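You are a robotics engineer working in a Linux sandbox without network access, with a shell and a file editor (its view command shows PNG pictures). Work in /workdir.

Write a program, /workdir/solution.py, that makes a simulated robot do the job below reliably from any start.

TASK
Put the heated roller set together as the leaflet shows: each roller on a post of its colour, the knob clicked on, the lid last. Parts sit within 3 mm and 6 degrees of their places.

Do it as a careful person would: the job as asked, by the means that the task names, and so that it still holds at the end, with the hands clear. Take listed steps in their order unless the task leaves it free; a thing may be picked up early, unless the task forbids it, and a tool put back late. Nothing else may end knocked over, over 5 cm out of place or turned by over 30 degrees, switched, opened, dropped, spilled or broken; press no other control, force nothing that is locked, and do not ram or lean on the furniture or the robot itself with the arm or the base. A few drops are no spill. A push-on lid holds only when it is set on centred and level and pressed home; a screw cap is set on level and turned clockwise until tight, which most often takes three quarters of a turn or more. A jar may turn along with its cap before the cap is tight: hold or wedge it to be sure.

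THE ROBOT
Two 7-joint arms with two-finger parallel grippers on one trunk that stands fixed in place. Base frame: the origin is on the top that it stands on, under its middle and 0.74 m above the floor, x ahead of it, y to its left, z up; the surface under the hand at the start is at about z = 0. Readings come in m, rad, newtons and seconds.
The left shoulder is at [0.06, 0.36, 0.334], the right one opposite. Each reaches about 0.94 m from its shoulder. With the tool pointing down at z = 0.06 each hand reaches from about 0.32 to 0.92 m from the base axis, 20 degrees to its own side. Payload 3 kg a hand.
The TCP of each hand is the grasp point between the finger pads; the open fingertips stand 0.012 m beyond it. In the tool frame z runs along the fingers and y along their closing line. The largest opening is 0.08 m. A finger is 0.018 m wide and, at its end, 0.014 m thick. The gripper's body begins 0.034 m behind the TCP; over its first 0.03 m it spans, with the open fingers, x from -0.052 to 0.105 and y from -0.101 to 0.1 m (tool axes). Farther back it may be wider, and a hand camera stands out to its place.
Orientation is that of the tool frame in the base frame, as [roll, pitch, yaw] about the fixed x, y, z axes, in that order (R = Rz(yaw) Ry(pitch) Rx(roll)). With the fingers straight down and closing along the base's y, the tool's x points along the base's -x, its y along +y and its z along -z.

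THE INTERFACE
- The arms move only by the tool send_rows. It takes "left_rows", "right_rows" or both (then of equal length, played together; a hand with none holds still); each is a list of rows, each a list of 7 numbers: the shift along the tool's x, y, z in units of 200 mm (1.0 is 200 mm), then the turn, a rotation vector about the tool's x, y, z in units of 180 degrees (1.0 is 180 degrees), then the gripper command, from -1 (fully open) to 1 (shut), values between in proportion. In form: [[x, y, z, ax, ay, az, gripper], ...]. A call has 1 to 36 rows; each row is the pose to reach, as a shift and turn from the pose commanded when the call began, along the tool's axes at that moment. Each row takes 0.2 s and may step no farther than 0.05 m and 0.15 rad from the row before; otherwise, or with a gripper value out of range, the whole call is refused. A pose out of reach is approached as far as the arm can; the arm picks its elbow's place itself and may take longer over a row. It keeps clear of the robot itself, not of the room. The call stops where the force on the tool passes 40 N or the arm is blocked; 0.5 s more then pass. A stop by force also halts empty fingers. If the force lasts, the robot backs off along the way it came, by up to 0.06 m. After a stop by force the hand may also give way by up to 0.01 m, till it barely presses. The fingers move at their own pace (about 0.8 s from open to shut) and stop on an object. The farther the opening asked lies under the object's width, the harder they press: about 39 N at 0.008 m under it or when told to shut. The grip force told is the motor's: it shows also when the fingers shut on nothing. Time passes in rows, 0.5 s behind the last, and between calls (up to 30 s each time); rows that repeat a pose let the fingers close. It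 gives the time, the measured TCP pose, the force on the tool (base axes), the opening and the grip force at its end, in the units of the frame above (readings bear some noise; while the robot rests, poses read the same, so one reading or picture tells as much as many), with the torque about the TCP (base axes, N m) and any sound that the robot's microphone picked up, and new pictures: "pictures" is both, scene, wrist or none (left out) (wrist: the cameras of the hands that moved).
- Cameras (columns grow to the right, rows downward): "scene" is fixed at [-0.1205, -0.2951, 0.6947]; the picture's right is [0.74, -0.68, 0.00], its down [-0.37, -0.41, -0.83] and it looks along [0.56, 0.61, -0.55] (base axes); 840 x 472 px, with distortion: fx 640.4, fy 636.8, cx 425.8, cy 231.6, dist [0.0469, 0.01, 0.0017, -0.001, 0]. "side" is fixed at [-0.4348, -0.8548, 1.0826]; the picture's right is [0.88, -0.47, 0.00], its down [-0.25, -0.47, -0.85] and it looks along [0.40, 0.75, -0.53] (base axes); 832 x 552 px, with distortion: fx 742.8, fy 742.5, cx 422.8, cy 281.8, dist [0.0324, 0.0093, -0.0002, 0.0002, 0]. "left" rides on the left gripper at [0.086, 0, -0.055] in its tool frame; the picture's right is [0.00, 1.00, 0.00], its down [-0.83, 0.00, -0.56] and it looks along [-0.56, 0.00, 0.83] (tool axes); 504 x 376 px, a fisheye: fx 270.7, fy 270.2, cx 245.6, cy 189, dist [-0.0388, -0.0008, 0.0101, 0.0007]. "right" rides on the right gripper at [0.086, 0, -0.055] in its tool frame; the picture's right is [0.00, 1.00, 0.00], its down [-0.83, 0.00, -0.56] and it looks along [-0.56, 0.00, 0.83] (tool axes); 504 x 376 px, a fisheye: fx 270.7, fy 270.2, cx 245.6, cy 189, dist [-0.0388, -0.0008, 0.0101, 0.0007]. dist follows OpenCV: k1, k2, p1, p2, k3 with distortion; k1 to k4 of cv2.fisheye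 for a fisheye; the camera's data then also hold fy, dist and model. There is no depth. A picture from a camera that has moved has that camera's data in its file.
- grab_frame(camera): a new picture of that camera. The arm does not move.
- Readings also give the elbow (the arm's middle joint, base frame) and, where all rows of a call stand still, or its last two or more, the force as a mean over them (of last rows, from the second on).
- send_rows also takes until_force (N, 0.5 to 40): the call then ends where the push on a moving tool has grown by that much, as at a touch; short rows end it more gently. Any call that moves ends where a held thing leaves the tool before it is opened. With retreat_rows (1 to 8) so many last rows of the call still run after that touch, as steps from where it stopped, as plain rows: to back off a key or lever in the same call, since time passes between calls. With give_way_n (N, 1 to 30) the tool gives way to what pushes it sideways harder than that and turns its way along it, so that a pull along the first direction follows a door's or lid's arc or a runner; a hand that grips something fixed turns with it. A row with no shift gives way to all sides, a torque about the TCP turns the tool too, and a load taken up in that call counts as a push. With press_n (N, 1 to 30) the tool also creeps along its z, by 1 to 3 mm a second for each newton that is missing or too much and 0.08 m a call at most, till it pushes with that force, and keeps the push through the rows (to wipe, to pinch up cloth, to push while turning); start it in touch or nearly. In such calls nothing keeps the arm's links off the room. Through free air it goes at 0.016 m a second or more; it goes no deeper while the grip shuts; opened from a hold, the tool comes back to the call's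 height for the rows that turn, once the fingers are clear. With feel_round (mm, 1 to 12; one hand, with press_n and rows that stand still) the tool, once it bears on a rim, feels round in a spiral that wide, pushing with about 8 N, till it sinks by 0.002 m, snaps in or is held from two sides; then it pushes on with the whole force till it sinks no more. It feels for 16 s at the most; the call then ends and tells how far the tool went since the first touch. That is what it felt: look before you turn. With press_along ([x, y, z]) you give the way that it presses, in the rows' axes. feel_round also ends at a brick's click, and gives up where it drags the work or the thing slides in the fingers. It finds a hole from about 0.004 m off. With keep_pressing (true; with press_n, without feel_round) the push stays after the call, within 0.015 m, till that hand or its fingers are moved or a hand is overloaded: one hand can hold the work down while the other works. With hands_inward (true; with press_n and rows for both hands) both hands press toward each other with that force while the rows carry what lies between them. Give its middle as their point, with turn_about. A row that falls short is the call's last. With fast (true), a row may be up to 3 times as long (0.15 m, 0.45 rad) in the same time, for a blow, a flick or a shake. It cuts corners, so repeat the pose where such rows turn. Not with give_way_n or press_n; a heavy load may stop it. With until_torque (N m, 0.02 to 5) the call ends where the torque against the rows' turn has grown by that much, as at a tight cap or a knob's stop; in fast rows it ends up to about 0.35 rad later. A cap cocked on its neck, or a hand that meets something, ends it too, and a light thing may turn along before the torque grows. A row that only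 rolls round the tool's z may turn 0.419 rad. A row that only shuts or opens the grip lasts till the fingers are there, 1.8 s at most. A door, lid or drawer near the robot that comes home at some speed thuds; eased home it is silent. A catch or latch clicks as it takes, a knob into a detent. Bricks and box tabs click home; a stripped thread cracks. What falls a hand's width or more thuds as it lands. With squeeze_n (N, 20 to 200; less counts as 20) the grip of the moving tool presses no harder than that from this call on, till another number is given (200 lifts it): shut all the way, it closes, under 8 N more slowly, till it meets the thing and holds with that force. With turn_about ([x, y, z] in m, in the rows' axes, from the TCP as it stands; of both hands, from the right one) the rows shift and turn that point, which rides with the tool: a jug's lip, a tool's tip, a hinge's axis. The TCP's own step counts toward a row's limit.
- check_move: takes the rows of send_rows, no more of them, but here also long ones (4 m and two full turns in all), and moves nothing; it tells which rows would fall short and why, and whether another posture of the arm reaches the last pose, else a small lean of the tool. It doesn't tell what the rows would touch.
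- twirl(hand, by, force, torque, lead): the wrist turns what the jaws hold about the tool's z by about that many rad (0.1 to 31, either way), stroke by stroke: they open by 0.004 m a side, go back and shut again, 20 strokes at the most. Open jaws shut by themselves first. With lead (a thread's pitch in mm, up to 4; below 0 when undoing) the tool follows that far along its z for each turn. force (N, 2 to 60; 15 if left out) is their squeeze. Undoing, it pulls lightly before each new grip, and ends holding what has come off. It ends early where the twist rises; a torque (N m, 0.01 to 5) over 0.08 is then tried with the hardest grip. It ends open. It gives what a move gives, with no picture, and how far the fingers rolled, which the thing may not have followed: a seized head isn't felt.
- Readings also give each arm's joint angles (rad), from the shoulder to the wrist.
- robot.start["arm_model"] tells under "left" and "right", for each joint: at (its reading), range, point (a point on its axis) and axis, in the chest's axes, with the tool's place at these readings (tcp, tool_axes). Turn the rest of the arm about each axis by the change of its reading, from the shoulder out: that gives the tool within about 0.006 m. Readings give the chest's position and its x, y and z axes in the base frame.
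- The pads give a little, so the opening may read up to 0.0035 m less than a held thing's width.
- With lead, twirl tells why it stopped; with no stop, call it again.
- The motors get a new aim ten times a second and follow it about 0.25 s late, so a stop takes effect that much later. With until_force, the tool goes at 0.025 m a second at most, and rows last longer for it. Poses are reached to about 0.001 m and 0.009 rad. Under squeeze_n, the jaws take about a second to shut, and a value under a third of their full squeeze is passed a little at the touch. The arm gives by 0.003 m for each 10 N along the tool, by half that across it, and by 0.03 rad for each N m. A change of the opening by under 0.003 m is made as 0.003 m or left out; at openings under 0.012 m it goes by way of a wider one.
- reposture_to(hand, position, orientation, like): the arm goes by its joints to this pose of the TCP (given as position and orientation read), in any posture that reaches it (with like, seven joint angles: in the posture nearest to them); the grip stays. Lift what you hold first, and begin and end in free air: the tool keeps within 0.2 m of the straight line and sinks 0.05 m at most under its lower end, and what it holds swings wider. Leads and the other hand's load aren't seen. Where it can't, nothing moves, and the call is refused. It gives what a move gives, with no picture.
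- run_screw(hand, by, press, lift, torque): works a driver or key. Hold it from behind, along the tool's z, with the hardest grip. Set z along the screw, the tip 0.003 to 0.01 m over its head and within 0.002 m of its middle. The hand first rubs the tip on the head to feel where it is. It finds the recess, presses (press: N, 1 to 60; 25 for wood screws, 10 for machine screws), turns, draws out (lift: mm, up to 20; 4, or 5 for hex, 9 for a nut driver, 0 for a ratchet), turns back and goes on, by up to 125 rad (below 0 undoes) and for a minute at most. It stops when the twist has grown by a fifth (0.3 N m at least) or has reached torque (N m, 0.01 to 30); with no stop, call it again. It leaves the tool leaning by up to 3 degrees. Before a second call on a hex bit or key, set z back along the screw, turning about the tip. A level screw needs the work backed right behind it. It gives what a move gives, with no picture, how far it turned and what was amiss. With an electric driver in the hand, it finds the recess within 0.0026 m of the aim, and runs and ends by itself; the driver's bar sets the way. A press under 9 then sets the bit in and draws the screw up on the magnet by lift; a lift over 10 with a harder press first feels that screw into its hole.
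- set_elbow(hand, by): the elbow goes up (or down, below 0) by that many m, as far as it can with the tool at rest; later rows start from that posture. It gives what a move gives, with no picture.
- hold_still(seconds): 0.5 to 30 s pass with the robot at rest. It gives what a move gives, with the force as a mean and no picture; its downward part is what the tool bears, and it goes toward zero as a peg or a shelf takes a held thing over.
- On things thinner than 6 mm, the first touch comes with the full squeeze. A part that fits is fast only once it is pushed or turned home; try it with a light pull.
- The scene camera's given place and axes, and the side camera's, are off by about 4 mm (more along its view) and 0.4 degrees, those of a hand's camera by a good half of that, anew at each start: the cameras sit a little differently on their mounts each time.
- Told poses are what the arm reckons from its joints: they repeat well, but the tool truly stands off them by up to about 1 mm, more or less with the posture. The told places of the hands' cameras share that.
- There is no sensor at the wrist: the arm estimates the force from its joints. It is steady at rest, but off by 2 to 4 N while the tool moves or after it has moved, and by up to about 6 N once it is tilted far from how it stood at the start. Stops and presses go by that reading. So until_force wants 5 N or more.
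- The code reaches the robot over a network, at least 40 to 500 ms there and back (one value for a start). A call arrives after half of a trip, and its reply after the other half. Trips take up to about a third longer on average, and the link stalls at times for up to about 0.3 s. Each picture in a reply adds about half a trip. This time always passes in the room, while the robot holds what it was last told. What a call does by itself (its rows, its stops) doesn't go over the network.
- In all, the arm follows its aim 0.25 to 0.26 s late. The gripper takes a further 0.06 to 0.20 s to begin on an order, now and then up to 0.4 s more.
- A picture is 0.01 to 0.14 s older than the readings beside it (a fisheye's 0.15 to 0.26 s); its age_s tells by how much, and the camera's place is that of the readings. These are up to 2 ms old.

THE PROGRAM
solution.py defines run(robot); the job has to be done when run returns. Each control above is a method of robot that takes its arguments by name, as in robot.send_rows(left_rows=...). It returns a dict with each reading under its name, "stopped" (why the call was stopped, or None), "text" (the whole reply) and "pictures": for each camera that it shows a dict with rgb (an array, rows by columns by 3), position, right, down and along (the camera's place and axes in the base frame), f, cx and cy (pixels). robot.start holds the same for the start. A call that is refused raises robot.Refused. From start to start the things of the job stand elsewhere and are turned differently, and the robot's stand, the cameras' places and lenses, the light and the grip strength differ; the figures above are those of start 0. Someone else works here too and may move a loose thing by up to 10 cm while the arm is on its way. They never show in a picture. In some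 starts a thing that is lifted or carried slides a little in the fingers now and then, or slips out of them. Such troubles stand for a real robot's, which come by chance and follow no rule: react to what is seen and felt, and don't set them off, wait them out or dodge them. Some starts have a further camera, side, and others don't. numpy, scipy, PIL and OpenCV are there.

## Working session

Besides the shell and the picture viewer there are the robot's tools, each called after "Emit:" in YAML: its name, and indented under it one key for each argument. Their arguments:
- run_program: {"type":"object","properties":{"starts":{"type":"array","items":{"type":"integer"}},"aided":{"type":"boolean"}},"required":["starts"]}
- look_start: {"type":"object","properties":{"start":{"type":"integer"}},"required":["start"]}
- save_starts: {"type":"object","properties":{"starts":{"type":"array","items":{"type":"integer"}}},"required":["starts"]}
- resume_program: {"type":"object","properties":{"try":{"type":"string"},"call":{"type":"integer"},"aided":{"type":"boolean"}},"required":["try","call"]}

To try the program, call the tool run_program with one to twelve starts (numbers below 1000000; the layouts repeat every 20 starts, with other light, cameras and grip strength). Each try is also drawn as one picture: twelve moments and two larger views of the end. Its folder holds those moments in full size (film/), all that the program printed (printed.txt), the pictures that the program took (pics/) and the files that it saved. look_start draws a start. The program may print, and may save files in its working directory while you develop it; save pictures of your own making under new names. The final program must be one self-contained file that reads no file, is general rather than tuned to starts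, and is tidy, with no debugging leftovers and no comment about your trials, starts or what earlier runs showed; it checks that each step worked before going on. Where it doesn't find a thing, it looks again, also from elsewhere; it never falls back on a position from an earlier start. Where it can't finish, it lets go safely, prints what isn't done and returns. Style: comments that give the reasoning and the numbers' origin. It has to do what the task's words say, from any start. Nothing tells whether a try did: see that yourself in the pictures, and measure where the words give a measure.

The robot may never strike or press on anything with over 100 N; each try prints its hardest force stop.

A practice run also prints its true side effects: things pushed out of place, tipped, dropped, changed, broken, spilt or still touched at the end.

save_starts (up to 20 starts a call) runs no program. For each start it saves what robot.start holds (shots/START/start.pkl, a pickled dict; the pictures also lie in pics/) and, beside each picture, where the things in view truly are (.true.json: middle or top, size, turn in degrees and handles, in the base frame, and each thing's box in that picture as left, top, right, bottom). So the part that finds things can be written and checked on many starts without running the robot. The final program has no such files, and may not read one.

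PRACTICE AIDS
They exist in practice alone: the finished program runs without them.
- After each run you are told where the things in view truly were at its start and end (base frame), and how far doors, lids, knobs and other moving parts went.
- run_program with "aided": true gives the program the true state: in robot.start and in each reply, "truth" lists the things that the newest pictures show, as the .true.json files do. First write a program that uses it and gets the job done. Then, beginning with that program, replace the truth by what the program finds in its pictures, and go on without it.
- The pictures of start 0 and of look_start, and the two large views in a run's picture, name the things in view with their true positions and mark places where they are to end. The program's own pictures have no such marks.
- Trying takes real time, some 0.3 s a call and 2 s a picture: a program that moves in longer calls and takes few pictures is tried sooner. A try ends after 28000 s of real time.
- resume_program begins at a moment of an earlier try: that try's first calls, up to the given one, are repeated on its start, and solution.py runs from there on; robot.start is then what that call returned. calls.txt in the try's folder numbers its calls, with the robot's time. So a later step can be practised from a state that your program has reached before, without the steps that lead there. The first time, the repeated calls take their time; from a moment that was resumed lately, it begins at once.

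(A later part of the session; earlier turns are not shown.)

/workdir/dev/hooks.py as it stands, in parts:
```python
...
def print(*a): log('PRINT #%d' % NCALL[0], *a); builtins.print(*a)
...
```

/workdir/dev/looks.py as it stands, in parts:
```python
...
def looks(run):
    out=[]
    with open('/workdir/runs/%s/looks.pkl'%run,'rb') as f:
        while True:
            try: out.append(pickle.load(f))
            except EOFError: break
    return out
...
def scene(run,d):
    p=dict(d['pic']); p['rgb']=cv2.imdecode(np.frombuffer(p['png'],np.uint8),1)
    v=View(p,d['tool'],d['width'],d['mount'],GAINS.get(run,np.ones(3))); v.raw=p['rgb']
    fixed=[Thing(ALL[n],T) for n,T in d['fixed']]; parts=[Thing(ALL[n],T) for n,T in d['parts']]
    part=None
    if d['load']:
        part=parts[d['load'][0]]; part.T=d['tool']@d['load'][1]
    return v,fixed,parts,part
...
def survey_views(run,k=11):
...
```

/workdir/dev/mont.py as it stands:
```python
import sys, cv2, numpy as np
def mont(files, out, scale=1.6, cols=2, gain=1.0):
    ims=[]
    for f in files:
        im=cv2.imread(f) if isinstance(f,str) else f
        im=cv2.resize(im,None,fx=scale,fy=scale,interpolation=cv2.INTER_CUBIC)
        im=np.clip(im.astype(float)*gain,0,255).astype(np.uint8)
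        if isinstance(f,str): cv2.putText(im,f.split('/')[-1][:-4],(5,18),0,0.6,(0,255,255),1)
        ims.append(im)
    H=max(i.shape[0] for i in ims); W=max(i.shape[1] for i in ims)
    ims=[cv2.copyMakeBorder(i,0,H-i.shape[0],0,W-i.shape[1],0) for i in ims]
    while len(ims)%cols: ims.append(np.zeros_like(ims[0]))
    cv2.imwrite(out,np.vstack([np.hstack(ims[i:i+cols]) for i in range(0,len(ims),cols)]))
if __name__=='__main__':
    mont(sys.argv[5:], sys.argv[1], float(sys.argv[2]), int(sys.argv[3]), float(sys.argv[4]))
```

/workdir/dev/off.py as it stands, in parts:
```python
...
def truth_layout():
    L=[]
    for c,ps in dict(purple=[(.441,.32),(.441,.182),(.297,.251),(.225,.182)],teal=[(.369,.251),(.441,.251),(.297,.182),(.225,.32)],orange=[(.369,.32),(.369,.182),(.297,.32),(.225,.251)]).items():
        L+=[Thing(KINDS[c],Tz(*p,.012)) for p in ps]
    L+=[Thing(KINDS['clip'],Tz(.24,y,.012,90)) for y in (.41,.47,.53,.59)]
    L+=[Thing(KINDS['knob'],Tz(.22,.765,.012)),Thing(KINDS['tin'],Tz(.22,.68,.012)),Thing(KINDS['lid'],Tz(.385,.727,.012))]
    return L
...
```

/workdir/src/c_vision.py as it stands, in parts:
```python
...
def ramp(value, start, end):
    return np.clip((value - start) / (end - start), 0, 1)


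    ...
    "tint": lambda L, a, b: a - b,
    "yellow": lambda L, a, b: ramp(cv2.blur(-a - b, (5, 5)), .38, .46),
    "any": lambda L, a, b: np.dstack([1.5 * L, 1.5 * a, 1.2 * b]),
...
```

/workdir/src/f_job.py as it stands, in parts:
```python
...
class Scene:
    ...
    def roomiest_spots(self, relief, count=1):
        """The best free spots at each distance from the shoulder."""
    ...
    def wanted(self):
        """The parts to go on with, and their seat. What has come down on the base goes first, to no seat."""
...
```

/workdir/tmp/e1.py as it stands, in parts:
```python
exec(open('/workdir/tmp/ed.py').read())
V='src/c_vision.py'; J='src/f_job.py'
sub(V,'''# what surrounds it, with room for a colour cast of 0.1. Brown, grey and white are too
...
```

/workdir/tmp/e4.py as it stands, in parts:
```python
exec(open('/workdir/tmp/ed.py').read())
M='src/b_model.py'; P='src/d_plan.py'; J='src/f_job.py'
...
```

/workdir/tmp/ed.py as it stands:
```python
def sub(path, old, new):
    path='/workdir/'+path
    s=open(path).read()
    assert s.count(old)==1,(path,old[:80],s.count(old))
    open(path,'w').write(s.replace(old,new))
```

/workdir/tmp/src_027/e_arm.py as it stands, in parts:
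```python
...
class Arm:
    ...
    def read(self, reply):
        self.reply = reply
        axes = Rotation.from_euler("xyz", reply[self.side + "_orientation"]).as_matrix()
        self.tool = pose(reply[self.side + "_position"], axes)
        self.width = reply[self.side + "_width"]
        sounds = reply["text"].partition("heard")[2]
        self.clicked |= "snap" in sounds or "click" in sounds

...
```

```bash
cd /workdir && sed -n 291,560p src/f_job.py; cat dev/hooks.py
```

```text
        gains = colour_gains(base, views)
        self.gains = self.gains * gains
        for view in views:
            view.balance(gains)
        return base, views

    def survey(self, least=1, views=()):
        """Look over the table in at least so many sweeps, and in more while something is missing or unsure."""
        views = list(views)
        for count, poses in enumerate(SWEEPS, 1):
            if count > 1 or not views:
                views += self.sweep(poses)
            last = count == len(SWEEPS)
            if (last or count >= least) and self.scene.update(views, LIKELY if last else SURE):
                break
        return views

    def reaches(self, move, relief, whole=True):
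        """Ask the arm about the way to the part, and on to its place, and up from there."""
        arm, (pick, put) = self.arm, move.ends
        poses = flight(arm.tool, pick, arm.flipped, relief, move.width) + [pick]
        if whole:
            load = moved(inverse(move.grip), move.part.kind.points)
            poses += flight(pick, put, arm.flipped, relief, move.width, load) + [put]
        return arm.reaches(poses + [lifted(poses[-1], 0.13)])

    def regular_move(self):
        """The planner's best move that the arm agrees to."""
        for _ in range(6):
            move = self.scene.next_move(self.barred)
            if not move:
                return None
            relief = self.scene.relief(move.part)
            for afresh in (self.arm.twisted, True):
                if afresh:
                    self.go_home()
                if self.reaches(move, relief):
                    return move
            self.barred.append(move.ends[self.reaches(move, relief, whole=False)])

    def rough_move(self):
        """Any way to get a wanted part into the open, in either posture."""
        for flipped in (False, True):
            self.go_home(flipped)
            for part, spot in itertools.product(self.scene.wanted()[0], self.scene.roomiest_spots(self.scene.relief())[:1]):
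                relief = self.scene.relief(part)
                for grip, width in rough_grips(part, relief, self.barred):
                    if self.reaches(Move(part, grip, width, part.T), relief, whole=False):
                        for move in rough_moves(part, grip, width, relief, spot):
                            if self.reaches(move, relief):
                                return move
        raise Trouble(f"no {self.scene.wanted()[0][0].kind.name} can be gripped")

    # -------------------------------------------------------------- handling

    def pick(self, move):
        """Look from just over the part, since it or its neighbours may have been moved, and grip it."""
        arm, scene, part = self.arm, self.scene, move.part
        aim = move.ends[0]
        self.fly(aim)
        arm.opening = move.width + APPROACH_GAP
        bottom = moved(aim, hand_points(arm.opening))[:, 2].min()
        arm.go(shifted(aim, z=max(35 * MM, 0.09 - bottom)))    # a roller on the board is 0.074 m high
        view = self.look()
        support, found, _ = scene.match(part, [view], SEEN)
        if support < (0.5 if self.setbacks < 2 else 0.35):
            scene.parts.remove(part)
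            raise Trouble(f"the {part.kind.name} isn't where it was")
        for other in [] if self.setbacks else scene.left_to_do()[1]:
            if other is not part and length(other.centre - part.centre) < 0.16:
                support, _, seen = scene.match(other, [view], SEEN)
                if support < 0.45 and seen > 40:
                    raise Trouble(f"a {other.kind.name} isn't where it was")
        part.T = found.T
        if part.kind is TIN and read_label(part, [view]):
            raise Trouble("the tin has its label on another side")
        aim = part.T @ move.grip
        arm.go(shifted(aim, z=arm.tool[2, 3] - aim[2, 3]))
        if arm.feel(aim, 8, 3 * MM) and arm.tool[2, 3] > aim[2, 3] + 3 * MM:
            self.barred.append(aim)
            raise Trouble(f"the hand met something beside the {part.kind.name}")
        arm.grip(0)
        if not (8 * MM if move.rough else move.width - 4 * MM) < arm.width < move.width + 2 * MM:    # the pads give
            arm.grip(max(arm.width, move.width) + RELEASE_GAP)
            raise Trouble(f"the fingers didn't close on the {part.kind.name}")
        arm.holding = arm.width
        # The pads centre and square the part; the rest of the hand's error stays in the grip.
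        off = twist_of(inverse(arm.tool) @ aim) * (1, 0, 1, 0, 1, 0)
        self.part, self.held, self.origin = part, twist(off) @ inverse(move.grip), part.T

    def hover(self, place):
        """Bring the held part to over whatever stands in its place, high enough for one that has slid."""
        depth = -self.scene.relief(self.part).room([place], self.part.kind.points, 3 * MM)[0]
        self.arm.go(shifted(place @ inverse(self.held), z=max(depth, 0) + 10 * MM))

    def aim_at(self, place):
        """Look at the held part and at the base in one picture, so that the camera's errors
        drop out. Gives the tool's pose with the part at its place."""
        arm, scene, part = self.arm, self.scene, self.part
        view = self.look()
        part.T = arm.tool @ self.held
        doubt = HELD * (1, 1, 1, 0.1, 0.1, 1) if part.kind is LID else HELD    # the lid hangs level by its weight
        if fit(part, [view], scene.others(part), arm.tool, doubt, (12, 8, 5, 3, 2))[0] > 0.4 * part.kind.shown:
            self.held = inverse(arm.tool) @ part.T
        base = Thing(BASE, scene.base.T)
        doubt = spread((1, 1, 0.3), (0.05, 0.05, 0.1))
        if fit(base, [view], scene.parts, pose(place[:3, 3]), doubt, (4, 3, 2))[0] > 0.5:
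            place = base.T @ inverse(scene.base.T) @ place
        return place @ inverse(self.held)

    def seat(self, place):
        """Feel the held part home, shifting it a little where it stops short."""
        arm = self.arm
        for limit, shifts in SEARCH:
            self.hover(place)
            goal = self.aim_at(place)
            for x, y in np.multiply(shifts, MM):
                arm.go(shifted(goal, x, y, arm.tool[2, 3] - goal[2, 3]))
                for force in (6, 14):
                    arm.feel(shifted(goal, x, y, -5 * MM), force, 2 * MM)
                    if arm.tool[2, 3] < goal[2, 3] + limit * MM:
                        self.part.T = place
                        return
                arm.go(shifted(arm.tool, z=4 * MM))
        self.barred.append(goal)
        raise Trouble(f"the {self.part.kind.name} doesn't go home")

    def click(self, knob):
        """Press the knob until it is heard to snap on, with the shut fingertips since it would slide in
        the grip. The palm lies along the row of rollers. A stop comes late, so longer steps press
        harder than the 40 N that can be asked for; up to 45 N may be needed."""
        arm = self.arm
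        top = moved(knob.T, (KNOB.corners[:, 2].max() + 12 * MM) * UP)    # the tips stand 12 mm beyond the TCP
        top = min((pose(top, self.scene.base.T[:3, :3] @ hand_axes(yaw, 0)) for yaw in (0, np.pi)),
                  key=lambda T: abs(bearings(T)[1]))
        self.fly(top)
        arm.grip(0)
        arm.go(shifted(top, z=10 * MM))
        for force, step in ((15, 2), (25, 1), (34, 1), (40, 1.5), (40, 3)):
            arm.feel(shifted(top, z=-20 * MM), force, step * MM)
            if arm.clicked:
                break
        arm.go(shifted(arm.tool, z=40 * MM), 10 * MM)

    def set_down(self, place):
        arm, scene = self.arm, self.scene
        self.hover(place)
        goal = place @ inverse(self.held)
        touched = arm.feel(shifted(goal, z=-18 * MM), 6, 2 * MM)    # the table is 12 mm under the board
        if not touched or arm.tool[2, 3] > goal[2, 3] + 8 * MM:
            scene.spots = [spot for spot in scene.spots if length(spot - place[:3, 3]) > 0.05]
            raise Trouble(f"the {self.part.kind.name} can't stand there")
        # A touch that comes early means that the part has slid down in the fingers.
        self.part.T = shifted(place, z=min(arm.tool[2, 3] - goal[2, 3] + 1 * MM, 0))

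    def let_go(self):
        arm = self.arm
        arm.grip(arm.width + 1 * MM + RELEASE_GAP)
        self.part = None
        arm.go(shifted(arm.tool, z=40 * MM), 10 * MM)

    def carry_out(self, move):
        arm, scene, part = self.arm, self.scene, move.part
        self.pick(move)
        self.fly(move.place @ inverse(self.held))
        arm.clicked = False
        (self.seat if move.final else self.set_down)(move.place)
        self.let_go()
        if move.final and part.kind is KNOB:
            if not arm.clicked:
                self.click(part)
            scene.clicked = arm.clicked
            if not arm.clicked:
                raise Trouble("the knob doesn't click on")
        if move.rough:
            raise Trouble(f"the {part.kind.name} was only just got into the open, and may lie any way")
        if scene.match(part, [self.look()], SEEN)[0] < 0.45:
            raise Trouble(f"the {part.kind.name} didn't stay as it was put")

    def recover(self):
        """Get the hand empty and clear. A held part goes back to where it was taken from, or if that
        has failed, straight down until it rests."""
        arm = self.arm
        if self.part:
            arm.grip(0)
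            origin, self.origin = self.origin, None
            if arm.width < 3 * MM:
                self.scene.parts.remove(self.part)
                self.part = None
            elif origin is None:
                arm.feel(shifted(arm.tool, z=-arm.tool[2, 3]), 6, 3 * MM)
                self.part.T = arm.tool @ self.held
                self.let_go()
            else:
                self.fly(origin @ inverse(self.held))
                self.set_down(origin)
                self.let_go()
        self.go_home()
        arm.grip(0.05)

    # -------------------------------------------------------------- the order of work

    def prepare(self):
        other = Arm(self.robot, "right")    # it waits on its own side
        other.go(pose((0.42, -0.40, max(other.tool[2, 3], 0.33)), DOWN), 40 * MM)
        base, views = self.find_base()
        self.scene = Scene(base)
        views = self.survey(2, views)
        if len(self.scene.parts) < len(SEATS):    # it may have been moved between two pictures
            views = self.survey(2)
        self.scene.lay_out(views)

    def advance(self):
        """Make one move toward filling the next seat. What goes wrong twice running is then tried otherwise."""
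        move = self.regular_move() or self.rough_move()
        try:
            self.carry_out(move)
        except Trouble:
            self.barred += move.ends[:1] if self.setbacks else []
            raise
        self.setbacks = 0

    def work(self):
        prepared = troubled = checked = False
        for _ in range(6 * len(SEATS)):
            try:
                if troubled:
                    self.recover()
                    if self.setbacks > 6:
                        return
                if not prepared:
                    self.prepare()
                elif troubled:
                    self.survey(self.setbacks)
                prepared, troubled = True, False
                seats = self.scene.left_to_do()[0]
                if not seats:
                    return
                if seats[0][0] is LID and not checked:    # the last chance to see that all is in place
                    self.survey()
                    checked = True
                else:
                    self.advance()
            except (Trouble, self.robot.Refused) as trouble:
                print("Setback:", trouble)
                troubled = True
                self.setbacks += 1
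                if self.setbacks > 10:
                    return


def run(robot):
    job = Job(robot)
    job.work()
    try:
        job.go_home()
    except (Trouble, robot.Refused) as trouble:
        print("The hand stays where it is:", trouble)
    left = [kind.name for kind, _ in (job.scene.left_to_do()[0] if job.scene else SEATS)]
    print("Not done: " + ", ".join(left) if left else "The set is together.")


# ---- development hooks (not part of the final program)
import builtins, pickle, time, traceback
LOG = open('log.txt', 'w')
def log(*a): builtins.print(*a, file=LOG, flush=True)
def print(*a): log('PRINT #%d' % NCALL[0], *a); builtins.print(*a)
np.set_printoptions(precision=1, suppress=True, linewidth=200)
def tw(T): return twist_of(T) * ([1000] * 3 + [1 / DEG] * 3)
def wrap(cls, name, after=None, before=None):
    f = getattr(cls, name) if cls else globals()[name]
    def g(*a, **k):
        s = before(*a, **k) if before else None
        r = f(*a, **k)
        if after: after(r, s, *a, **k)
        return r
    setattr(cls, name, g) if cls else globals().__setitem__(name, g)
NCALL = [0]; RAWFIT = fit
class Proxy:
    def __init__(s, r): s._r = r; s.start = r.start; s.Refused = r.Refused
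    def __getattr__(s, n):
        f = getattr(s._r, n)
        def g(**k):
            NCALL[0] += 1; r = f(**k)
            if n == 'check_move' and 'every row is in reach' not in r['text']: log('  CHECK', r['text'].partition('(row')[2][:110])
            if n == 'reposture_to': log('  REPOSTURE', r['left_joint angles'])
            if n == 'send_rows' and r['stopped'] and ('until_force' not in k or 'left the' in r['stopped']): log('STOPPED #%d' % NCALL[0], r['stopped'], r['left_position'], r['left_width'], r['text'].partition('heard')[2][:60])
            return r
        return g
def _send(r, s, arm, poses, **o):
    e = arm.tool[:3, 3] - poses[-1][:3, 3]
    log('  #%d t%.0f n%d' % (NCALL[0], arm.reply['clock'], len(poses)), arm.tool[:3, 3] * 1000, 'err', e * 1000, 'w%.1f' % (arm.width * 1000), 'F', np.array(arm.reply[arm.side + '_contact_force']), 'q', np.array(arm.reply[arm.side + '_joint angles'][2:]), o or '', 'STOP' if r else '', arm.reply['text'].partition('heard')[2][:40].strip())
wrap(Arm, 'send', _send)
def _state(job):
    sc = job.scene
    return dict(n=NCALL[0], tool=job.arm.tool, width=job.arm.width, mount=job.mount, gains=job.gains, fixed=[(t.kind.name, t.T) for t in sc.fixed] if sc else [], parts=[(t.kind.name, t.T) for t in sc.parts] if sc else [],
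                load=job.part and (sc.parts.index(job.part), job.held), spots=sc and sc.spots, board=sc and sc.board.kind.corners, clicked=sc and sc.clicked)
def _look(v, s, job):
    stage = (['other'] + [f.name for f in traceback.extract_stack() if f.name in ('survey', 'find_base', 'pick', 'aim_at', 'carry_out')])[-1]
    p = job.arm.reply['pictures']['left']
    pic = dict({k: p[k] for k in ('f', 'fy', 'cx', 'cy', 'dist')}, png=cv2.imencode('.png', np.uint8(p['rgb']))[1].tobytes())
    pickle.dump(dict(_state(job), stage=stage, pic=pic), open('looks.pkl', 'ab'))
wrap(Job, 'look', _look)
def _fit(r, T0, thing, views, others, frame, *a, **k):
    names = [f.name for f in traceback.extract_stack()]
    if 'update' not in names:
        log('    fit', thing.kind.name, '%.2f %d' % (r[0] / thing.kind.shown, r[1]), 'at', thing.T[:3, 3] * 1000, 'by', tw(inverse(frame) @ thing.T @ inverse(T0) @ frame))
wrap(None, 'fit', _fit, lambda thing, *a, **k: thing.T)
def _parts(r, t, sc, views, least):
    log('PARTS', r, '%.1fs' % (time.process_time() - t), len(views))
    loose = sc.left_to_do()[1]
    for p in sc.parts:
        q = Thing(p.kind, p.T); sh, n = RAWFIT(q, views, sc.others(p), pose(p.centre), SEEN, (2,))
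        log('    part', p.kind.name, p.centre * 1000, 'tilt %.0f yaw %.0f' % (np.arccos(np.clip(p.T[2, 2], -1, 1)) / DEG, np.arctan2(p.T[1, 0], p.T[0, 0]) / DEG), '%.2f %d' % (sh / p.kind.shown, n), 'loose' if p in loose else 'seated')
wrap(Scene, 'update', _parts, lambda *a: time.process_time())
def _lean(T): return 'yaw %.0f lean %.0f' % (sum(bearings(T)) / DEG, np.arctan2(T[2, 0], -T[2, 2]) / DEG)
def _move(m, t, sc, *a):
    if not m: return log('MOVE-NONE #%d' % NCALL[0])
    log('MOVE #%d' % NCALL[0], m.part.kind.name, (m.part.centre * 1000).round(), _lean(m.ends[0]), '->', (moved(m.place, m.part.kind.centre) * 1000).round(), _lean(m.ends[1]), 'final' if m.final else 'STAGE', 'cost %.1f w%.0f' % (m.cost, m.width * 1000), 'tcp', (m.grip[:3, 3] * 1000).round(), '%.1fs' % (time.process_time() - t))
wrap(Scene, 'next_move', _move, lambda *a: time.process_time())
wrap(Job, 'rough_move', lambda m, t, job: (log('ROUGH flipped', job.arm.flipped), _move(m, t, job.scene)), lambda *a: time.process_time())
wrap(Job, 'find_base', lambda r, s, job: log('BASE', tw(r[0].T), 'mount', tw(inverse(pose([.086,0,-.055],Rotation.from_matrix(np.array([[0,1,0],[-.8274,0,-.5617],[-.5617,0,.8274]]).T).as_matrix())) @ job.mount)))
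wrap(Scene, 'lay_out', lambda r, s, sc, v: log('SPOTS', len(sc.spots)))
import os
START = int(os.getcwd().rpartition('start')[2]) if 'start' in os.getcwd() else 0
RNG = np.random.default_rng(START)
DROPS = {1: (('purple', 'teal', 'orange'), .3, 4), 2: (('clip',), .5, 4), 3: (('knob', 'tin'), .5, 4), 4: (('lid',), .7, 2)}.get(START // 1000)
_fly = Job.fly; NDROP = [0]
def fly(job, target):
    caller = traceback.extract_stack()[-2].name
    if not (DROPS and job.part and caller == 'carry_out' and job.part.kind.name.split()[0] in DROPS[0] and NDROP[0] < DROPS[2] and RNG.random() < DROPS[1]):
        return _fly(job, target)
    NDROP[0] += 1; arm = job.arm; route = job.route(target)
    up = line(arm.tool, route[0], .02); on = [T for a, b in zip(route, route[1:]) for T in line(a, b, .03)]
    if RNG.random() < .35: poses, k = up, min(len(up) - 1, 1)
    else:
        arm.go(route[0]); k = RNG.integers(len(on))
        if k > 20: arm.send(on[:k - 10]); on, k = on[k - 10:], 10
        poses = on[:k + 4]
    rows = arm.rows(poses)
    for row in rows['left_rows'][k:]: row[6] = float(np.clip(1 - (arm.width + .008) / .04, -1, 1))
    arm.read(job.robot.send_rows(**rows))
    log('DROP #%d' % NCALL[0], job.part.kind.name, 'at', poses[min(k + 1, len(poses) - 1)][:3, 3] * 1000, _lean(arm.tool), arm.reply['text'].partition('heard')[2][:20].strip())
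    arm.holding = None; arm.send([arm.tool] * 3) if False else None
    arm.opening = arm.width; arm.send([arm.tool] * 3); arm.opening = 0
    raise Trouble('the part slipped out of the fingers')
Job.fly = fly
_advance = Job.advance
class Done(BaseException): pass
def advance(job):
    if DROPS and START < 4000:
        seats, loose = job.scene.left_to_do()
        if not any(k.name.split()[0] in DROPS[0] for k, _ in seats) and len(job.scene.parts) == 19 and not any(job.scene.lies_on_base(p) for p in loose):
            job.survey()
            if not any(k.name.split()[0] in DROPS[0] for k, _ in job.scene.left_to_do()[0]): raise Done
    _advance(job)
Job.advance = advance
_run = run
def run(robot):
    t = time.time(); import os; log('CWD', os.getcwd(), robot.start['pictures']['left']['f'])
    try: _run(Proxy(robot))
    except Done: print('STAGE DONE, drops', NDROP[0])
    except Exception: log(traceback.format_exc()); builtins.print(traceback.format_exc()[-600:])
    log('END calls', NCALL[0], 'cpu %.0f real %.0f' % (time.process_time(), time.time() - t))
```

```bash
cd /workdir && awk 'length>120{print FILENAME": "FNR": "length}' src/*.py; cat tmp/t_det.py; cat dev/t_plan.py; cat dev/t_mc.py; cat dev/looks.py; cat dev/digest.py; cat dev/resume.py; cat tmp/res.py
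```

```text
src/f_job.py: 335: 124
exec(open('/workdir/dev/looks.py').read())
L=truth_layout()
def report(sc):
    out=[]
    for p in sc.parts:
        q=min((q for q in L if q.kind is p.kind),key=lambda q:length(q.centre-p.centre))
        off=min((twist_of(inverse(q.T)@p.T@w) for w in p.kind.twins),key=lambda v:length(v[3:]))
        e=length(q.centre-p.centre)*1000; a=length(off[3:5] if p.kind.round else off[3:])/DEG
        if e>2.5 or a>4: out.append('%s off %.1f mm %.0f deg %s'%(p.kind.name,e,a,(p.centre*1000).round()))
    return out,[k.name for k in KINDS.values() if sc.missing(k)]
for run in sys.argv[1:]:
    V,b=survey_views(run)
    sc=Scene(b); t=time.time(); ok=sc.update(V,SURE); t=time.time()-t
    print(run,ok,'%.0fs'%t,*report(sc)); sc.lay_out(V)
    t=time.time(); ok=sc.update(V[:4],SURE); t=time.time()-t
    print('   again',ok,'%.0fs'%t,*report(sc),flush=True)
exec(open('/workdir/dev/looks.py').read())
sc=scene_of([d for d in looks(sys.argv[1]) if d['stage']=='pick'][0])
V,b=survey_views(sys.argv[1]); sc.spots=[]; sc.fixed=sc.fixed[:2]; sc.lay_out(V); print(len(sc.spots))
sc.clicked=True
while sc.left_to_do()[0]:
    t=time.time(); m=sc.next_move([]); t=time.time()-t
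    E=np.array(m.ends); r=sc.relief(m.part)
    if m.cost>4:
        show_move(m,t)
        print('      crowd',crowding(E[:1],m.width+APPROACH_GAP,r),crowding(E[1:],m.width+(RELEASE_GAP if m.final else APPROACH_GAP),r),'slack',(np.min([slack(lifted(E, level)) for level in np.linspace(0, CRUISE, 7)], axis=0)*1000).round(),'bend',(np.array(bend(E))/DEG).round().tolist())
    m.part.T=m.place
exec(open('/workdir/dev/looks.py').read())
D=[d for d in looks('027_start4012') if d['spots']][0]
def staged(kind,k=0):
    """all earlier seats filled, k of this kind too"""
    sc=scene_of(D); sc.clicked=True; n=0
    for kd,seat in SEATS:
        if kd is kind:
            if n==k: break
            n+=1
        p=[p for p in sc.left_to_do()[1] if p.kind is kd][0]; p.T=sc.base.T@seat
    return sc
def drop(sc,part,rng,rest,region):
    rel=sc.relief(part)
    for _ in range(500):
        xy=rng.uniform(*region); z=Relief(sc.board.pieces).heights(np.r_[xy,0])
        T=pose((*xy,z),turn(z=rng.uniform(0,6.28)))@rest
        if -4*MM<rel.room([T],part.kind.points,0)[0]<1*MM and length(xy-SHOULDER[:2])>.15: part.T=T; return
def finish(sc,part,n=6,verbose=False):
    trail=[]
    for _ in range(n):
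        t=time.time(); m=sc.next_move([])
        if not m: return False,trail+['NONE']
        if verbose: show_move(m,time.time()-t)
        trail.append('%s%s %s>%s %.0f'%('' if m.part is part else m.part.kind.name+' ','F' if m.final else 's',lean(m.ends[0]).split()[-1],lean(m.ends[1]).split()[-1],m.cost))
        m.part.T=getattr(m,'rest',m.place)
        if m.final and m.part is part: return True,trail
    return False,trail+['LOOP']
if __name__=='__main__' and len(sys.argv)>3:
    kind=KINDS[sys.argv[1]]; rng=np.random.default_rng(int(sys.argv[4]) if len(sys.argv)>4 else 0)
    region=dict(board=((.19,.14),(.5,.35)),open=((.3,.15),(.49,.33)),near=((.19,.3),(.3,.63)),far=((.17,.62),(.28,.82)))[sys.argv[2]]
    for r,rest in enumerate(kind.rests):
        if len(sys.argv)>5 and str(r) not in sys.argv[5]: continue
        for i in range(int(sys.argv[3])):
            sc=staged(kind,sum(k is kind for k,_ in SEATS)-1); part=[p for p in sc.left_to_do()[1] if p.kind is kind][0]
            drop(sc,part,rng,rest,region); c=(part.centre*1000).round(); yaw=np.arctan2(*(part.T[:3,:3]@rest[:3,:3].T)[1::-1,0])/DEG; t=time.time()
            ok,trail=finish(sc,part); print('rest',r,c,'%4.0f'%yaw,'ok ' if ok else 'BAD',' | '.join(trail),'%.0fs'%(time.time()-t),flush=True)
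exec(open('/workdir/dev/off.py').read())
import pickle
def looks(run):
    out=[]
    with open('/workdir/runs/%s/looks.pkl'%run,'rb') as f:
        while True:
            try: out.append(pickle.load(f))
            except EOFError: break
    return out
ALL={k.name:k for k in (PURPLE,TEAL,ORANGE,CLIP,KNOB,TIN,LID,BASE,LEAFLET,TAB)}
GAINS={}
def scene(run,d):
    p=dict(d['pic']); p['rgb']=cv2.imdecode(np.frombuffer(p['png'],np.uint8),1)
    v=View(p,d['tool'],d['width'],d['mount'],GAINS.get(run,np.ones(3))); v.raw=p['rgb']
    fixed=[Thing(ALL[n],T) for n,T in d['fixed']]; parts=[Thing(ALL[n],T) for n,T in d['parts']]
    part=None
    if d['load']:
        part=parts[d['load'][0]]; part.T=d['tool']@d['load'][1]
    return v,fixed,parts,part
def tw(T): return twist_of(T) * ([1000] * 3 + [1 / DEG] * 3)
def survey_views(run,k=11):
    GAINS.pop(run,0); V=[scene(run,d)[0] for d in looks(run)[:k]]
    for v in V: v.T=v.tool@CAMT
    b=Thing(BASE,Tz(.4,.495,.052))
    r=fit(b,V[:7],[],b.T,spread((5,5,3),(.1,.1,2)),(9,7,5,4,3,2,2),mount=spread((3,3,3),(.3,.3,.3)))
    for v in V: v.T=v.tool@inverse(V[0].tool)@V[0].T
    GAINS[run]=colour_gains(b,V[:7])
    for v in V: v.balance(GAINS[run])
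    return V,b
def lean(T): return 'yaw %.0f lean %.0f' % (sum(bearings(T)) / DEG, np.arctan2(T[2, 0], -T[2, 2]) / DEG)
def show_move(m,t=0): print(m.part.kind.name,(m.part.centre*1000).round(),lean(m.ends[0]),'->',(moved(m.place,m.part.kind.centre)*1000).round(),lean(m.ends[1]),'final' if m.final else 'STAGE','%.1f'%m.cost,'w%.0f'%(m.width*1000),(m.grip[:3,3]*1000).round(),'%.1fs'%t)
def scene_of(d):
    fixed=[Thing(ALL[n],T) for n,T in d['fixed']]
    sc=Scene(fixed[0]); sc.fixed=fixed; sc.parts=[Thing(ALL[n],T) for n,T in d['parts']]
    sc.spots=d['spots']; sc.board=sc.plank(d['board'].min(0)/MM,d['board'].max(0)/MM); sc.clicked=d['clicked']
    return sc
import sys,re
for run in sys.argv[1:]:
    print('==',run); cur=None
    def flush():
        if cur and (cur['n']>1 or cur['low'] or cur['slide'] or '-v' in sys.argv): print('  ',cur['t'],'| touches',cur['n'],*cur['low'],*cur['slide'])
    if run=='-v': continue
    for l in open('/workdir/runs/%s/log.txt'%run):
        if l.startswith('MOVE-'): print(l.strip())
        elif l.startswith('MOVE'):
            flush(); cur=dict(t=' '.join(l.split())[5:112],n=0,low=[],slide=[],k=l.split()[2],fits=0)
        elif l.startswith(('PRINT','DROP','ROUGH','STOPPED','Trace','END')) or l.startswith('PARTS False'): flush(); cur=None; print(l.strip()[:170])
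        elif cur:
            if re.search(r"until_force': (6|14)}.*STOP",l): cur['n']+=1
            if re.search(r"until_force': 8}.*STOP",l): cur['low'].append('TOUCH-ON-PICK')
            m=re.match(r' +fit (\w+)(?: roller)? ([\d.]+) (\d+) at .* by \[(.*)\]',l)
            if m:
                by=[float(x) for x in m[4].split()]
                if float(m[2])<.6 and int(m[3])>25: cur['low'].append('%s:%s/%s'%(m[1],m[2],m[3]))
                if m[1]==cur['k'] and int(m[3])>25 and (max(map(abs,by[:3]))>2.5 or max(map(abs,by[3:5]))>2.5): cur['slide'].append('by'+str(by))

ALL = {k.name: k for k in (PURPLE, TEAL, ORANGE, CLIP, KNOB, TIN, LID, BASE, LEAFLET, TAB)}
def restore(job, run, call):
    with open('/workdir/runs/%s/looks.pkl' % run, 'rb') as f:
        while True:
            d = pickle.load(f)
            if d['n'] == call: break
    fixed = [Thing(ALL[n], T) for n, T in d['fixed']]
    sc = job.scene = Scene(fixed[0]); sc.fixed = fixed; sc.parts = [Thing(ALL[n], T) for n, T in d['parts']]
    sc.spots = d['spots']; sc.board = sc.plank(d['board'].min(0) / MM, d['board'].max(0) / MM); sc.clicked = d['clicked']
    job.mount = d['mount']; job.gains = d.get('gains', np.ones(3)); job.arm.opening = job.arm.width; NCALL[0] = call
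    if d['load']:
        job.part, job.held = sc.parts[d['load'][0]], d['load'][1]; job.arm.opening = 0; job.arm.holding = job.arm.width; job.origin = job.part.T

def _prepare(job):
    restore(job, RUN, CALL)
    job.survey(1)
Job.prepare = _prepare
```

View /workdir/start0/pics/000_scene.png

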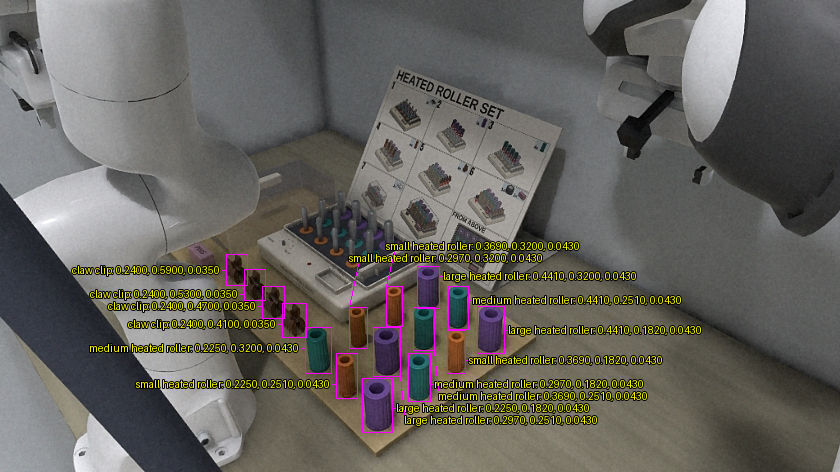

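```bash
cd /workdir && python3 - <<'E'
exec(open('tmp/ed.py').read())
sub('src/f_job.py','''            for part, spot in itertools.product(self.scene.wanted()[0], self.scene.roomiest_spots(self.scene.relief())[:1]):
                relief = self.scene.relief(part)
''','''            spots = self.scene.roomiest_spots(self.scene.relief())[:1]
            for part, spot in itertools.product(self.scene.wanted()[0], spots):
                relief = self.scene.relief(part)
''')
sub('dev/hooks.py',"4: (('lid',), .7, 2)","4: (('lid',), 1, 1)")
E
./build.sh dev; (python3 tmp/t_det.py 027_start4011 022_start36 022_start40 027_start2005 > tmp/o1.txt 2>&1 &); python3 dev/t_plan.py 027_start4012; sleep 60; cat tmp/o1.txt
```

```text
1554 solution.py
30
teal roller [297. 182.  44.] yaw -42 lean 5 -> [422. 494.  84.] yaw 45 lean 5 final 4.9 w29 [ 0. -0. 57.] 2.4s
      crowd [0.] [3.] slack [ 5. 93.] bend [[14.0, 27.0], [0.0, -2.0]]
teal roller [226. 320.  44.] yaw -41 lean 40 -> [422. 447.  84.] yaw -30 lean 40 final 16.6 w29 [ 3. -4. 59.] 1.6s
      crowd [0.] [9.] slack [  9. 187.] bend [[49.0, 63.0], [9.0, 19.0]]
orange roller [225. 251.  44.] yaw -37 lean 30 -> [384. 447.  84.] yaw -0 lean 30 final 5.5 w24 [ 1. -2. 56.] 1.2s
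      crowd [0.] [1.] slack [  6. 140.] bend [[41.0, 56.0], [1.0, 5.0]]
clip [241. 590.  36.] yaw 90 lean 15 -> [470. 399.  76.] yaw -0 lean 15 final 5.0 w19 [-2.  0. 50.] 3.8s
      crowd [0.] [3.] slack [ 30. 160.] bend [[23.0, 42.0], [-8.0, 1.0]]
clip [241. 530.  36.] yaw 90 lean 30 -> [398. 237.  37.] yaw -20 lean 30 STAGE 13.4 w19 [ 2.  0. 45.] 7.4s
      crowd [0.] [0.] slack [ 28. 167.] bend [[35.0, 51.0], [-16.0, 0.0]]
clip [241. 470.  36.] yaw 91 lean 40 -> [398. 237.  37.] yaw -20 lean 40 STAGE 17.8 w19 [ 3.  0. 45.] 5.1s
      crowd [0.] [0.] slack [  7. 206.] bend [[39.0, 64.0], [-22.0, -0.0]]
clip [241. 410.  36.] yaw 1 lean 30 -> [398. 237.  37.] yaw -20 lean 30 STAGE 30.2 w26 [-0. -9. 36.] 2.7s
      crowd [3.] [0.] slack [ -0. 174.] bend [[36.0, 51.0], [4.0, 0.0]]
knob [221. 765.  20.] yaw -2 lean -10 -> [328. 575.  61.] yaw -0 lean -10 final 4.3 w26 [-1.  0. 21.] 1.3s
      crowd [1.] [0.] slack [116.   7.] bend [[7.0, -2.0], [-10.0, -7.0]]
tin [219. 680.  25.] yaw 3 lean -5 -> [398. 237.  26.] yaw -20 lean -5 STAGE 15.5 w52 [-1.  0. 29.] 2.6s
      crowd [0.] [0.] slack [39. 32.] bend [[1.0, -3.0], [-4.0, -0.0]]
tin [398. 237.  26.] yaw -20 lean 10 -> [328. 425.  66.] yaw -0 lean 10 final 5.6 w52 [ 1.  0. 29.] 1.0s
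      crowd [0.] [3.] slack [89.  4.] bend [[21.0, 23.0], [0.0, 2.0]]
027_start4011 False 29s ['clip off 3.7 mm 8 deg [243. 588.  35.]'] ['teal roller']
   again False 2s ['clip off 1.9 mm 5 deg [242. 529.  35.]'] ['teal roller']
022_start36 False 28s [] ['teal roller']
   again False 3s [] ['teal roller']
022_start40 False 28s [] ['teal roller']
   again False 2s [] ['teal roller']
027_start2005 False 26s [] ['teal roller']
   again False 2s ['clip off 1.1 mm 4 deg [241. 530.  36.]'] ['teal roller']
```

```bash
cd /workdir && cat dev/off.py | head -40; cat > tmp/t_y.py <<'E'
exec(open('/workdir/dev/looks.py').read())
L=truth_layout()
tiles=[]
for run in sys.argv[1:]:
    V,b=survey_views(run)
    row=[]
    for v in (V[3],V[2],V[5]):
        r,g,bb=np.log(v.rgb+6).transpose(2,0,1); a=r-g; b_=bb-g
        m1=ramp(cv2.blur(-a-b_,(5,5)),.38,.46)>.5
        m2=ramp(cv2.blur(-np.abs(a)-b_,(5,5)),.38,.46)>.5
        im=np.uint8(np.clip(v.rgb,0,255))[...,::-1].copy()
        o=im.copy(); o[m1]=(0,0,255); o[m2]=(255,0,0); o[m1&m2]=(255,0,255)
        row+= [im,o] if v is V[3] else [o]
        if v is V[3] and m1.sum():
            y=m1&(a>-.15); print(run,'cloth a',np.percentile(a[y],[2,50,98]).round(2),'b',np.percentile(b_[y],[2,50,98]).round(2))
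    tiles.append(np.hstack(row))
cv2.imwrite('tmp/a.png',cv2.resize(np.vstack(tiles),None,fx=.7,fy=.7,interpolation=cv2.INTER_AREA))
E
python3 tmp/t_y.py 027_start4011 022_start36 022_start40 027_start2005
```

```text
# offline harness: loads the sources into this namespace
import json, glob, os, time, sys
SRC=''.join(open(f).read() for f in sorted(glob.glob('/workdir/src/*.py')))
exec(compile(SRC,'solution.py','exec'))
np.set_printoptions(precision=2,suppress=True,linewidth=160)
CAMT=pose([.086,0,-.055],Rotation.from_matrix(np.array([[0,1,0],[-.8274,0,-.5617],[-.5617,0,.8274]]).T).as_matrix())
KINDS=dict(purple=PURPLE,teal=TEAL,orange=ORANGE,clip=CLIP,knob=KNOB,tin=TIN,lid=LID)
def loadview(run,n,width=.08,mount=None):
    f='/workdir/runs/%s/pics/%03d_left.png'%(run,n)
    d=json.load(open(f[:-4]+'.json')); d['rgb']=cv2.imread(f)[...,::-1].copy()
    told=pose(d['position'],Rotation.from_matrix(np.array([d[n] for n in ('right','down','along')]).T).as_matrix())
    v=View(d,told@inverse(CAMT),width,CAMT if mount is None else mount,np.ones(3)); v.raw=d['rgb']
    return v
def picnums(run): return [int(os.path.basename(f)[:3]) for f in sorted(glob.glob('/workdir/runs/%s/pics/*_left.png'%run))]
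def overlay(v,things,others=(),s=3,gain=1.4,crop=None,reach=3,size=None):
    raw=getattr(v,'raw',v.rgb)
    im=np.clip(cv2.resize(raw[...,::-1].astype(np.float32),None,fx=s,fy=s,interpolation=cv2.INTER_CUBIC)*gain,0,255).astype(np.uint8)
    for t in things:
        P,G,o=v.edges(t,[x for x in list(things)+list(others) if x is not t],reach)
        for u,e in zip((v.project(P)+.5)*s-.5,o):
            cv2.circle(im,(int(round(u[0])),int(round(u[1]))),1,(0,255,0) if abs(e)<1.3 else (0,0,255) if np.isnan(e) else (0,255,255),-1)
    if crop is not None:
        u=((v.project(np.array(crop))+.5)*s).astype(int); h=size or 60*s
        im=cv2.copyMakeBorder(im,h,h,h,h,0); u=np.clip(u,0,[im.shape[1]-2*h,im.shape[0]-2*h]); im=im[u[1]:u[1]+2*h,u[0]:u[0]+2*h]
    return im
sys.path.insert(0,'/workdir/dev')
from mont import mont
def Tz(x,y,z,yaw=0): return pose((x,y,z),turn(z=yaw*DEG))
def truth_layout():
    L=[]
    for c,ps in dict(purple=[(.441,.32),(.441,.182),(.297,.251),(.225,.182)],teal=[(.369,.251),(.441,.251),(.297,.182),(.225,.32)],orange=[(.369,.32),(.369,.182),(.297,.32),(.225,.251)]).items():
        L+=[Thing(KINDS[c],Tz(*p,.012)) for p in ps]
    L+=[Thing(KINDS['clip'],Tz(.24,y,.012,90)) for y in (.41,.47,.53,.59)]
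    L+=[Thing(KINDS['knob'],Tz(.22,.765,.012)),Thing(KINDS['tin'],Tz(.22,.68,.012)),Thing(KINDS['lid'],Tz(.385,.727,.012))]
    return L
def calib(run):
    V=[loadview(run,n) for n in picnums(run)[1:9]]
    b=Thing(BASE,Tz(.4,.495,.052)); L=truth_layout()
    r=fit(b,V,L,b.T,[.01,.01,.002,.002,.002,.05],(7,5,4,3,2,2),mount=[.003]*3+[.005]*3)
    return V,b,L,inverse(V[0].tool)@V[0].T,r
027_start4011 cloth a [0.15 0.18 0.21] b [-0.96 -0.78 -0.59]
022_start36 cloth a [0.16 0.19 0.27] b [-1.1  -0.8  -0.59]
022_start40 cloth a [0.16 0.19 0.26] b [-1.08 -0.81 -0.59]
027_start2005 cloth a [0.16 0.19 0.28] b [-1.16 -0.83 -0.59]
```

View /workdir/tmp/a.png

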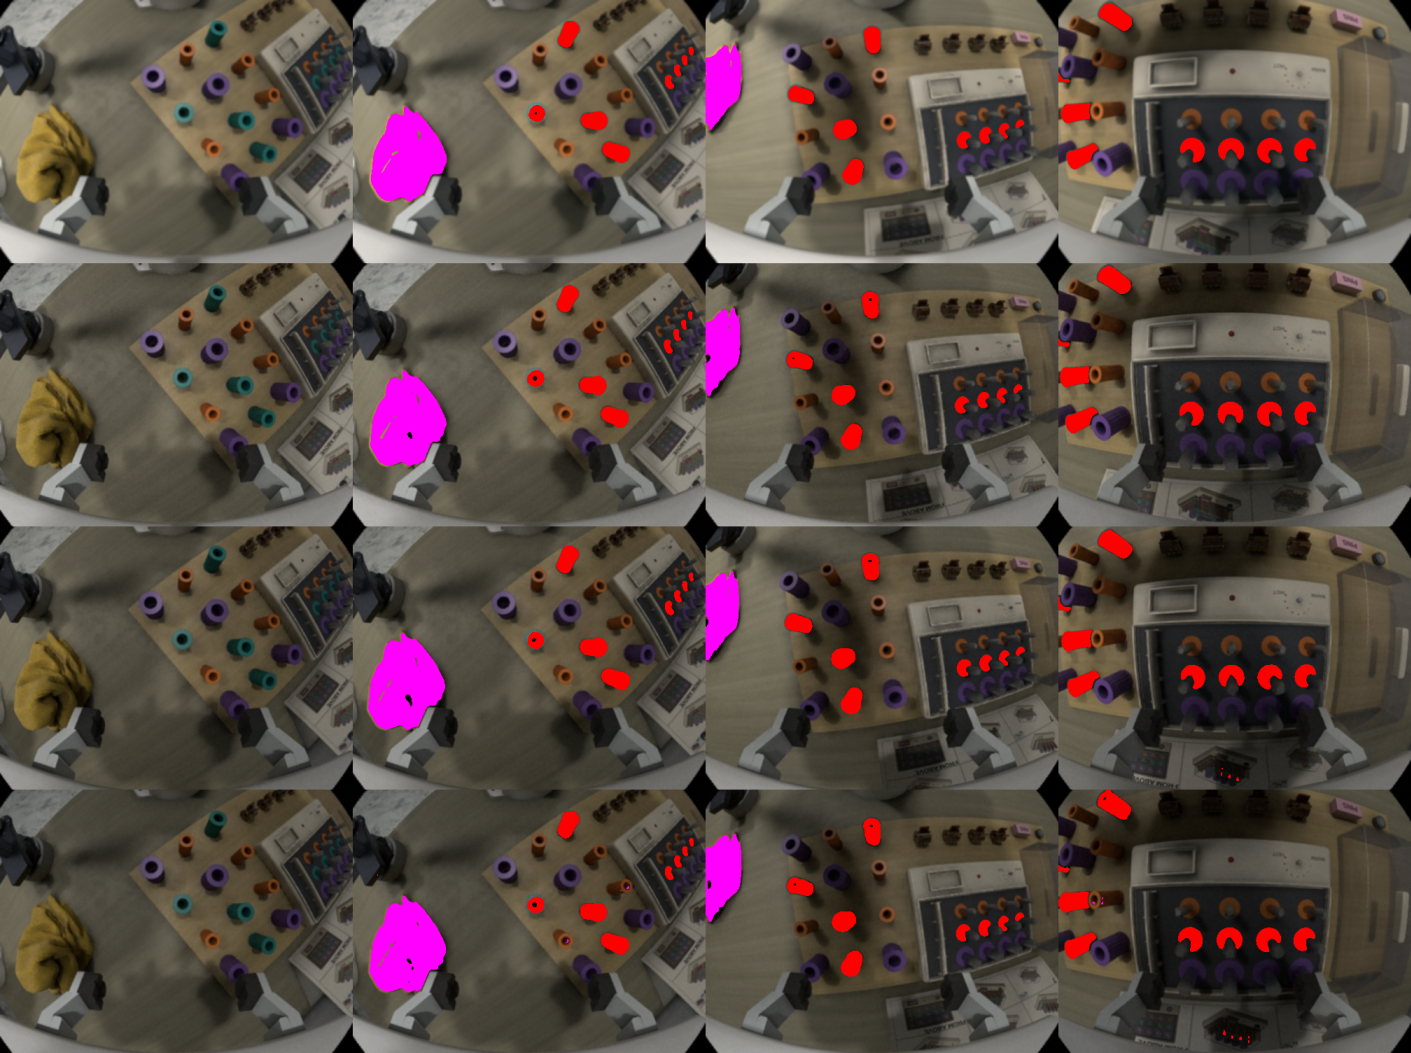

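```bash
cd /workdir && python3 - <<'E'
exec(open('tmp/ed.py').read())
sub('src/c_vision.py','''ramp(cv2.blur(-a - b, (5, 5)), .38, .46),''','''ramp(cv2.blur(-b - 2 * abs(a - .18), (5, 5)), .52, .6),''')
E
sed -i 's/m2=ramp(cv2.blur(-np.abs(a)-b_,(5,5)),.38,.46)>.5/m2=v.map("yellow")>.5/' tmp/t_y.py; python3 tmp/t_y.py 027_start4011 022_start39 022_start42 027_start2005
(python3 tmp/t_det.py 027_start4011 022_start36 022_start40 027_start2005 022_start37 022_start38 022_start39 > tmp/o1.txt 2>&1 &);  python3 tmp/t_det.py 022_start41 022_start42 022_start43 022_start44 022_start45 027_start1001 027_start3010; sleep 5; cat tmp/o1.txt
```

```text
027_start4011 cloth a [0.15 0.18 0.21] b [-0.96 -0.78 -0.59]
022_start39 cloth a [0.15 0.19 0.27] b [-1.06 -0.79 -0.59]
022_start42 cloth a [0.16 0.19 0.29] b [-1.18 -0.8  -0.58]
027_start2005 cloth a [0.16 0.19 0.28] b [-1.16 -0.83 -0.59]
022_start41 True 26s [] []
   again True 1s [] []
022_start42 True 26s [] []
   again True 1s [] []
022_start43 True 28s [] []
   again True 1s [] []
022_start44 True 28s [] []
   again True 1s [] []
022_start45 True 30s [] []
   again True 1s [] []
027_start1001 True 30s [] []
   again True 1s [] []
027_start3010 True 33s [] []
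   again True 1s [] []
027_start4011 True 26s ['clip off 4.0 mm 7 deg [244. 588.  35.]'] []
   again True 1s ['clip off 1.8 mm 5 deg [242. 529.  35.]'] []
022_start36 True 27s [] []
   again True 1s [] []
022_start40 True 27s [] []
   again True 1s [] []
027_start2005 True 30s [] []
   again True 1s ['clip off 1.0 mm 4 deg [241. 530.  36.]'] []
022_start37 True 29s [] []
   again True 1s [] []
022_start38 True 30s [] []
   again True 1s [] []
022_start39 True 33s [] []
   again True 1s [] []
```

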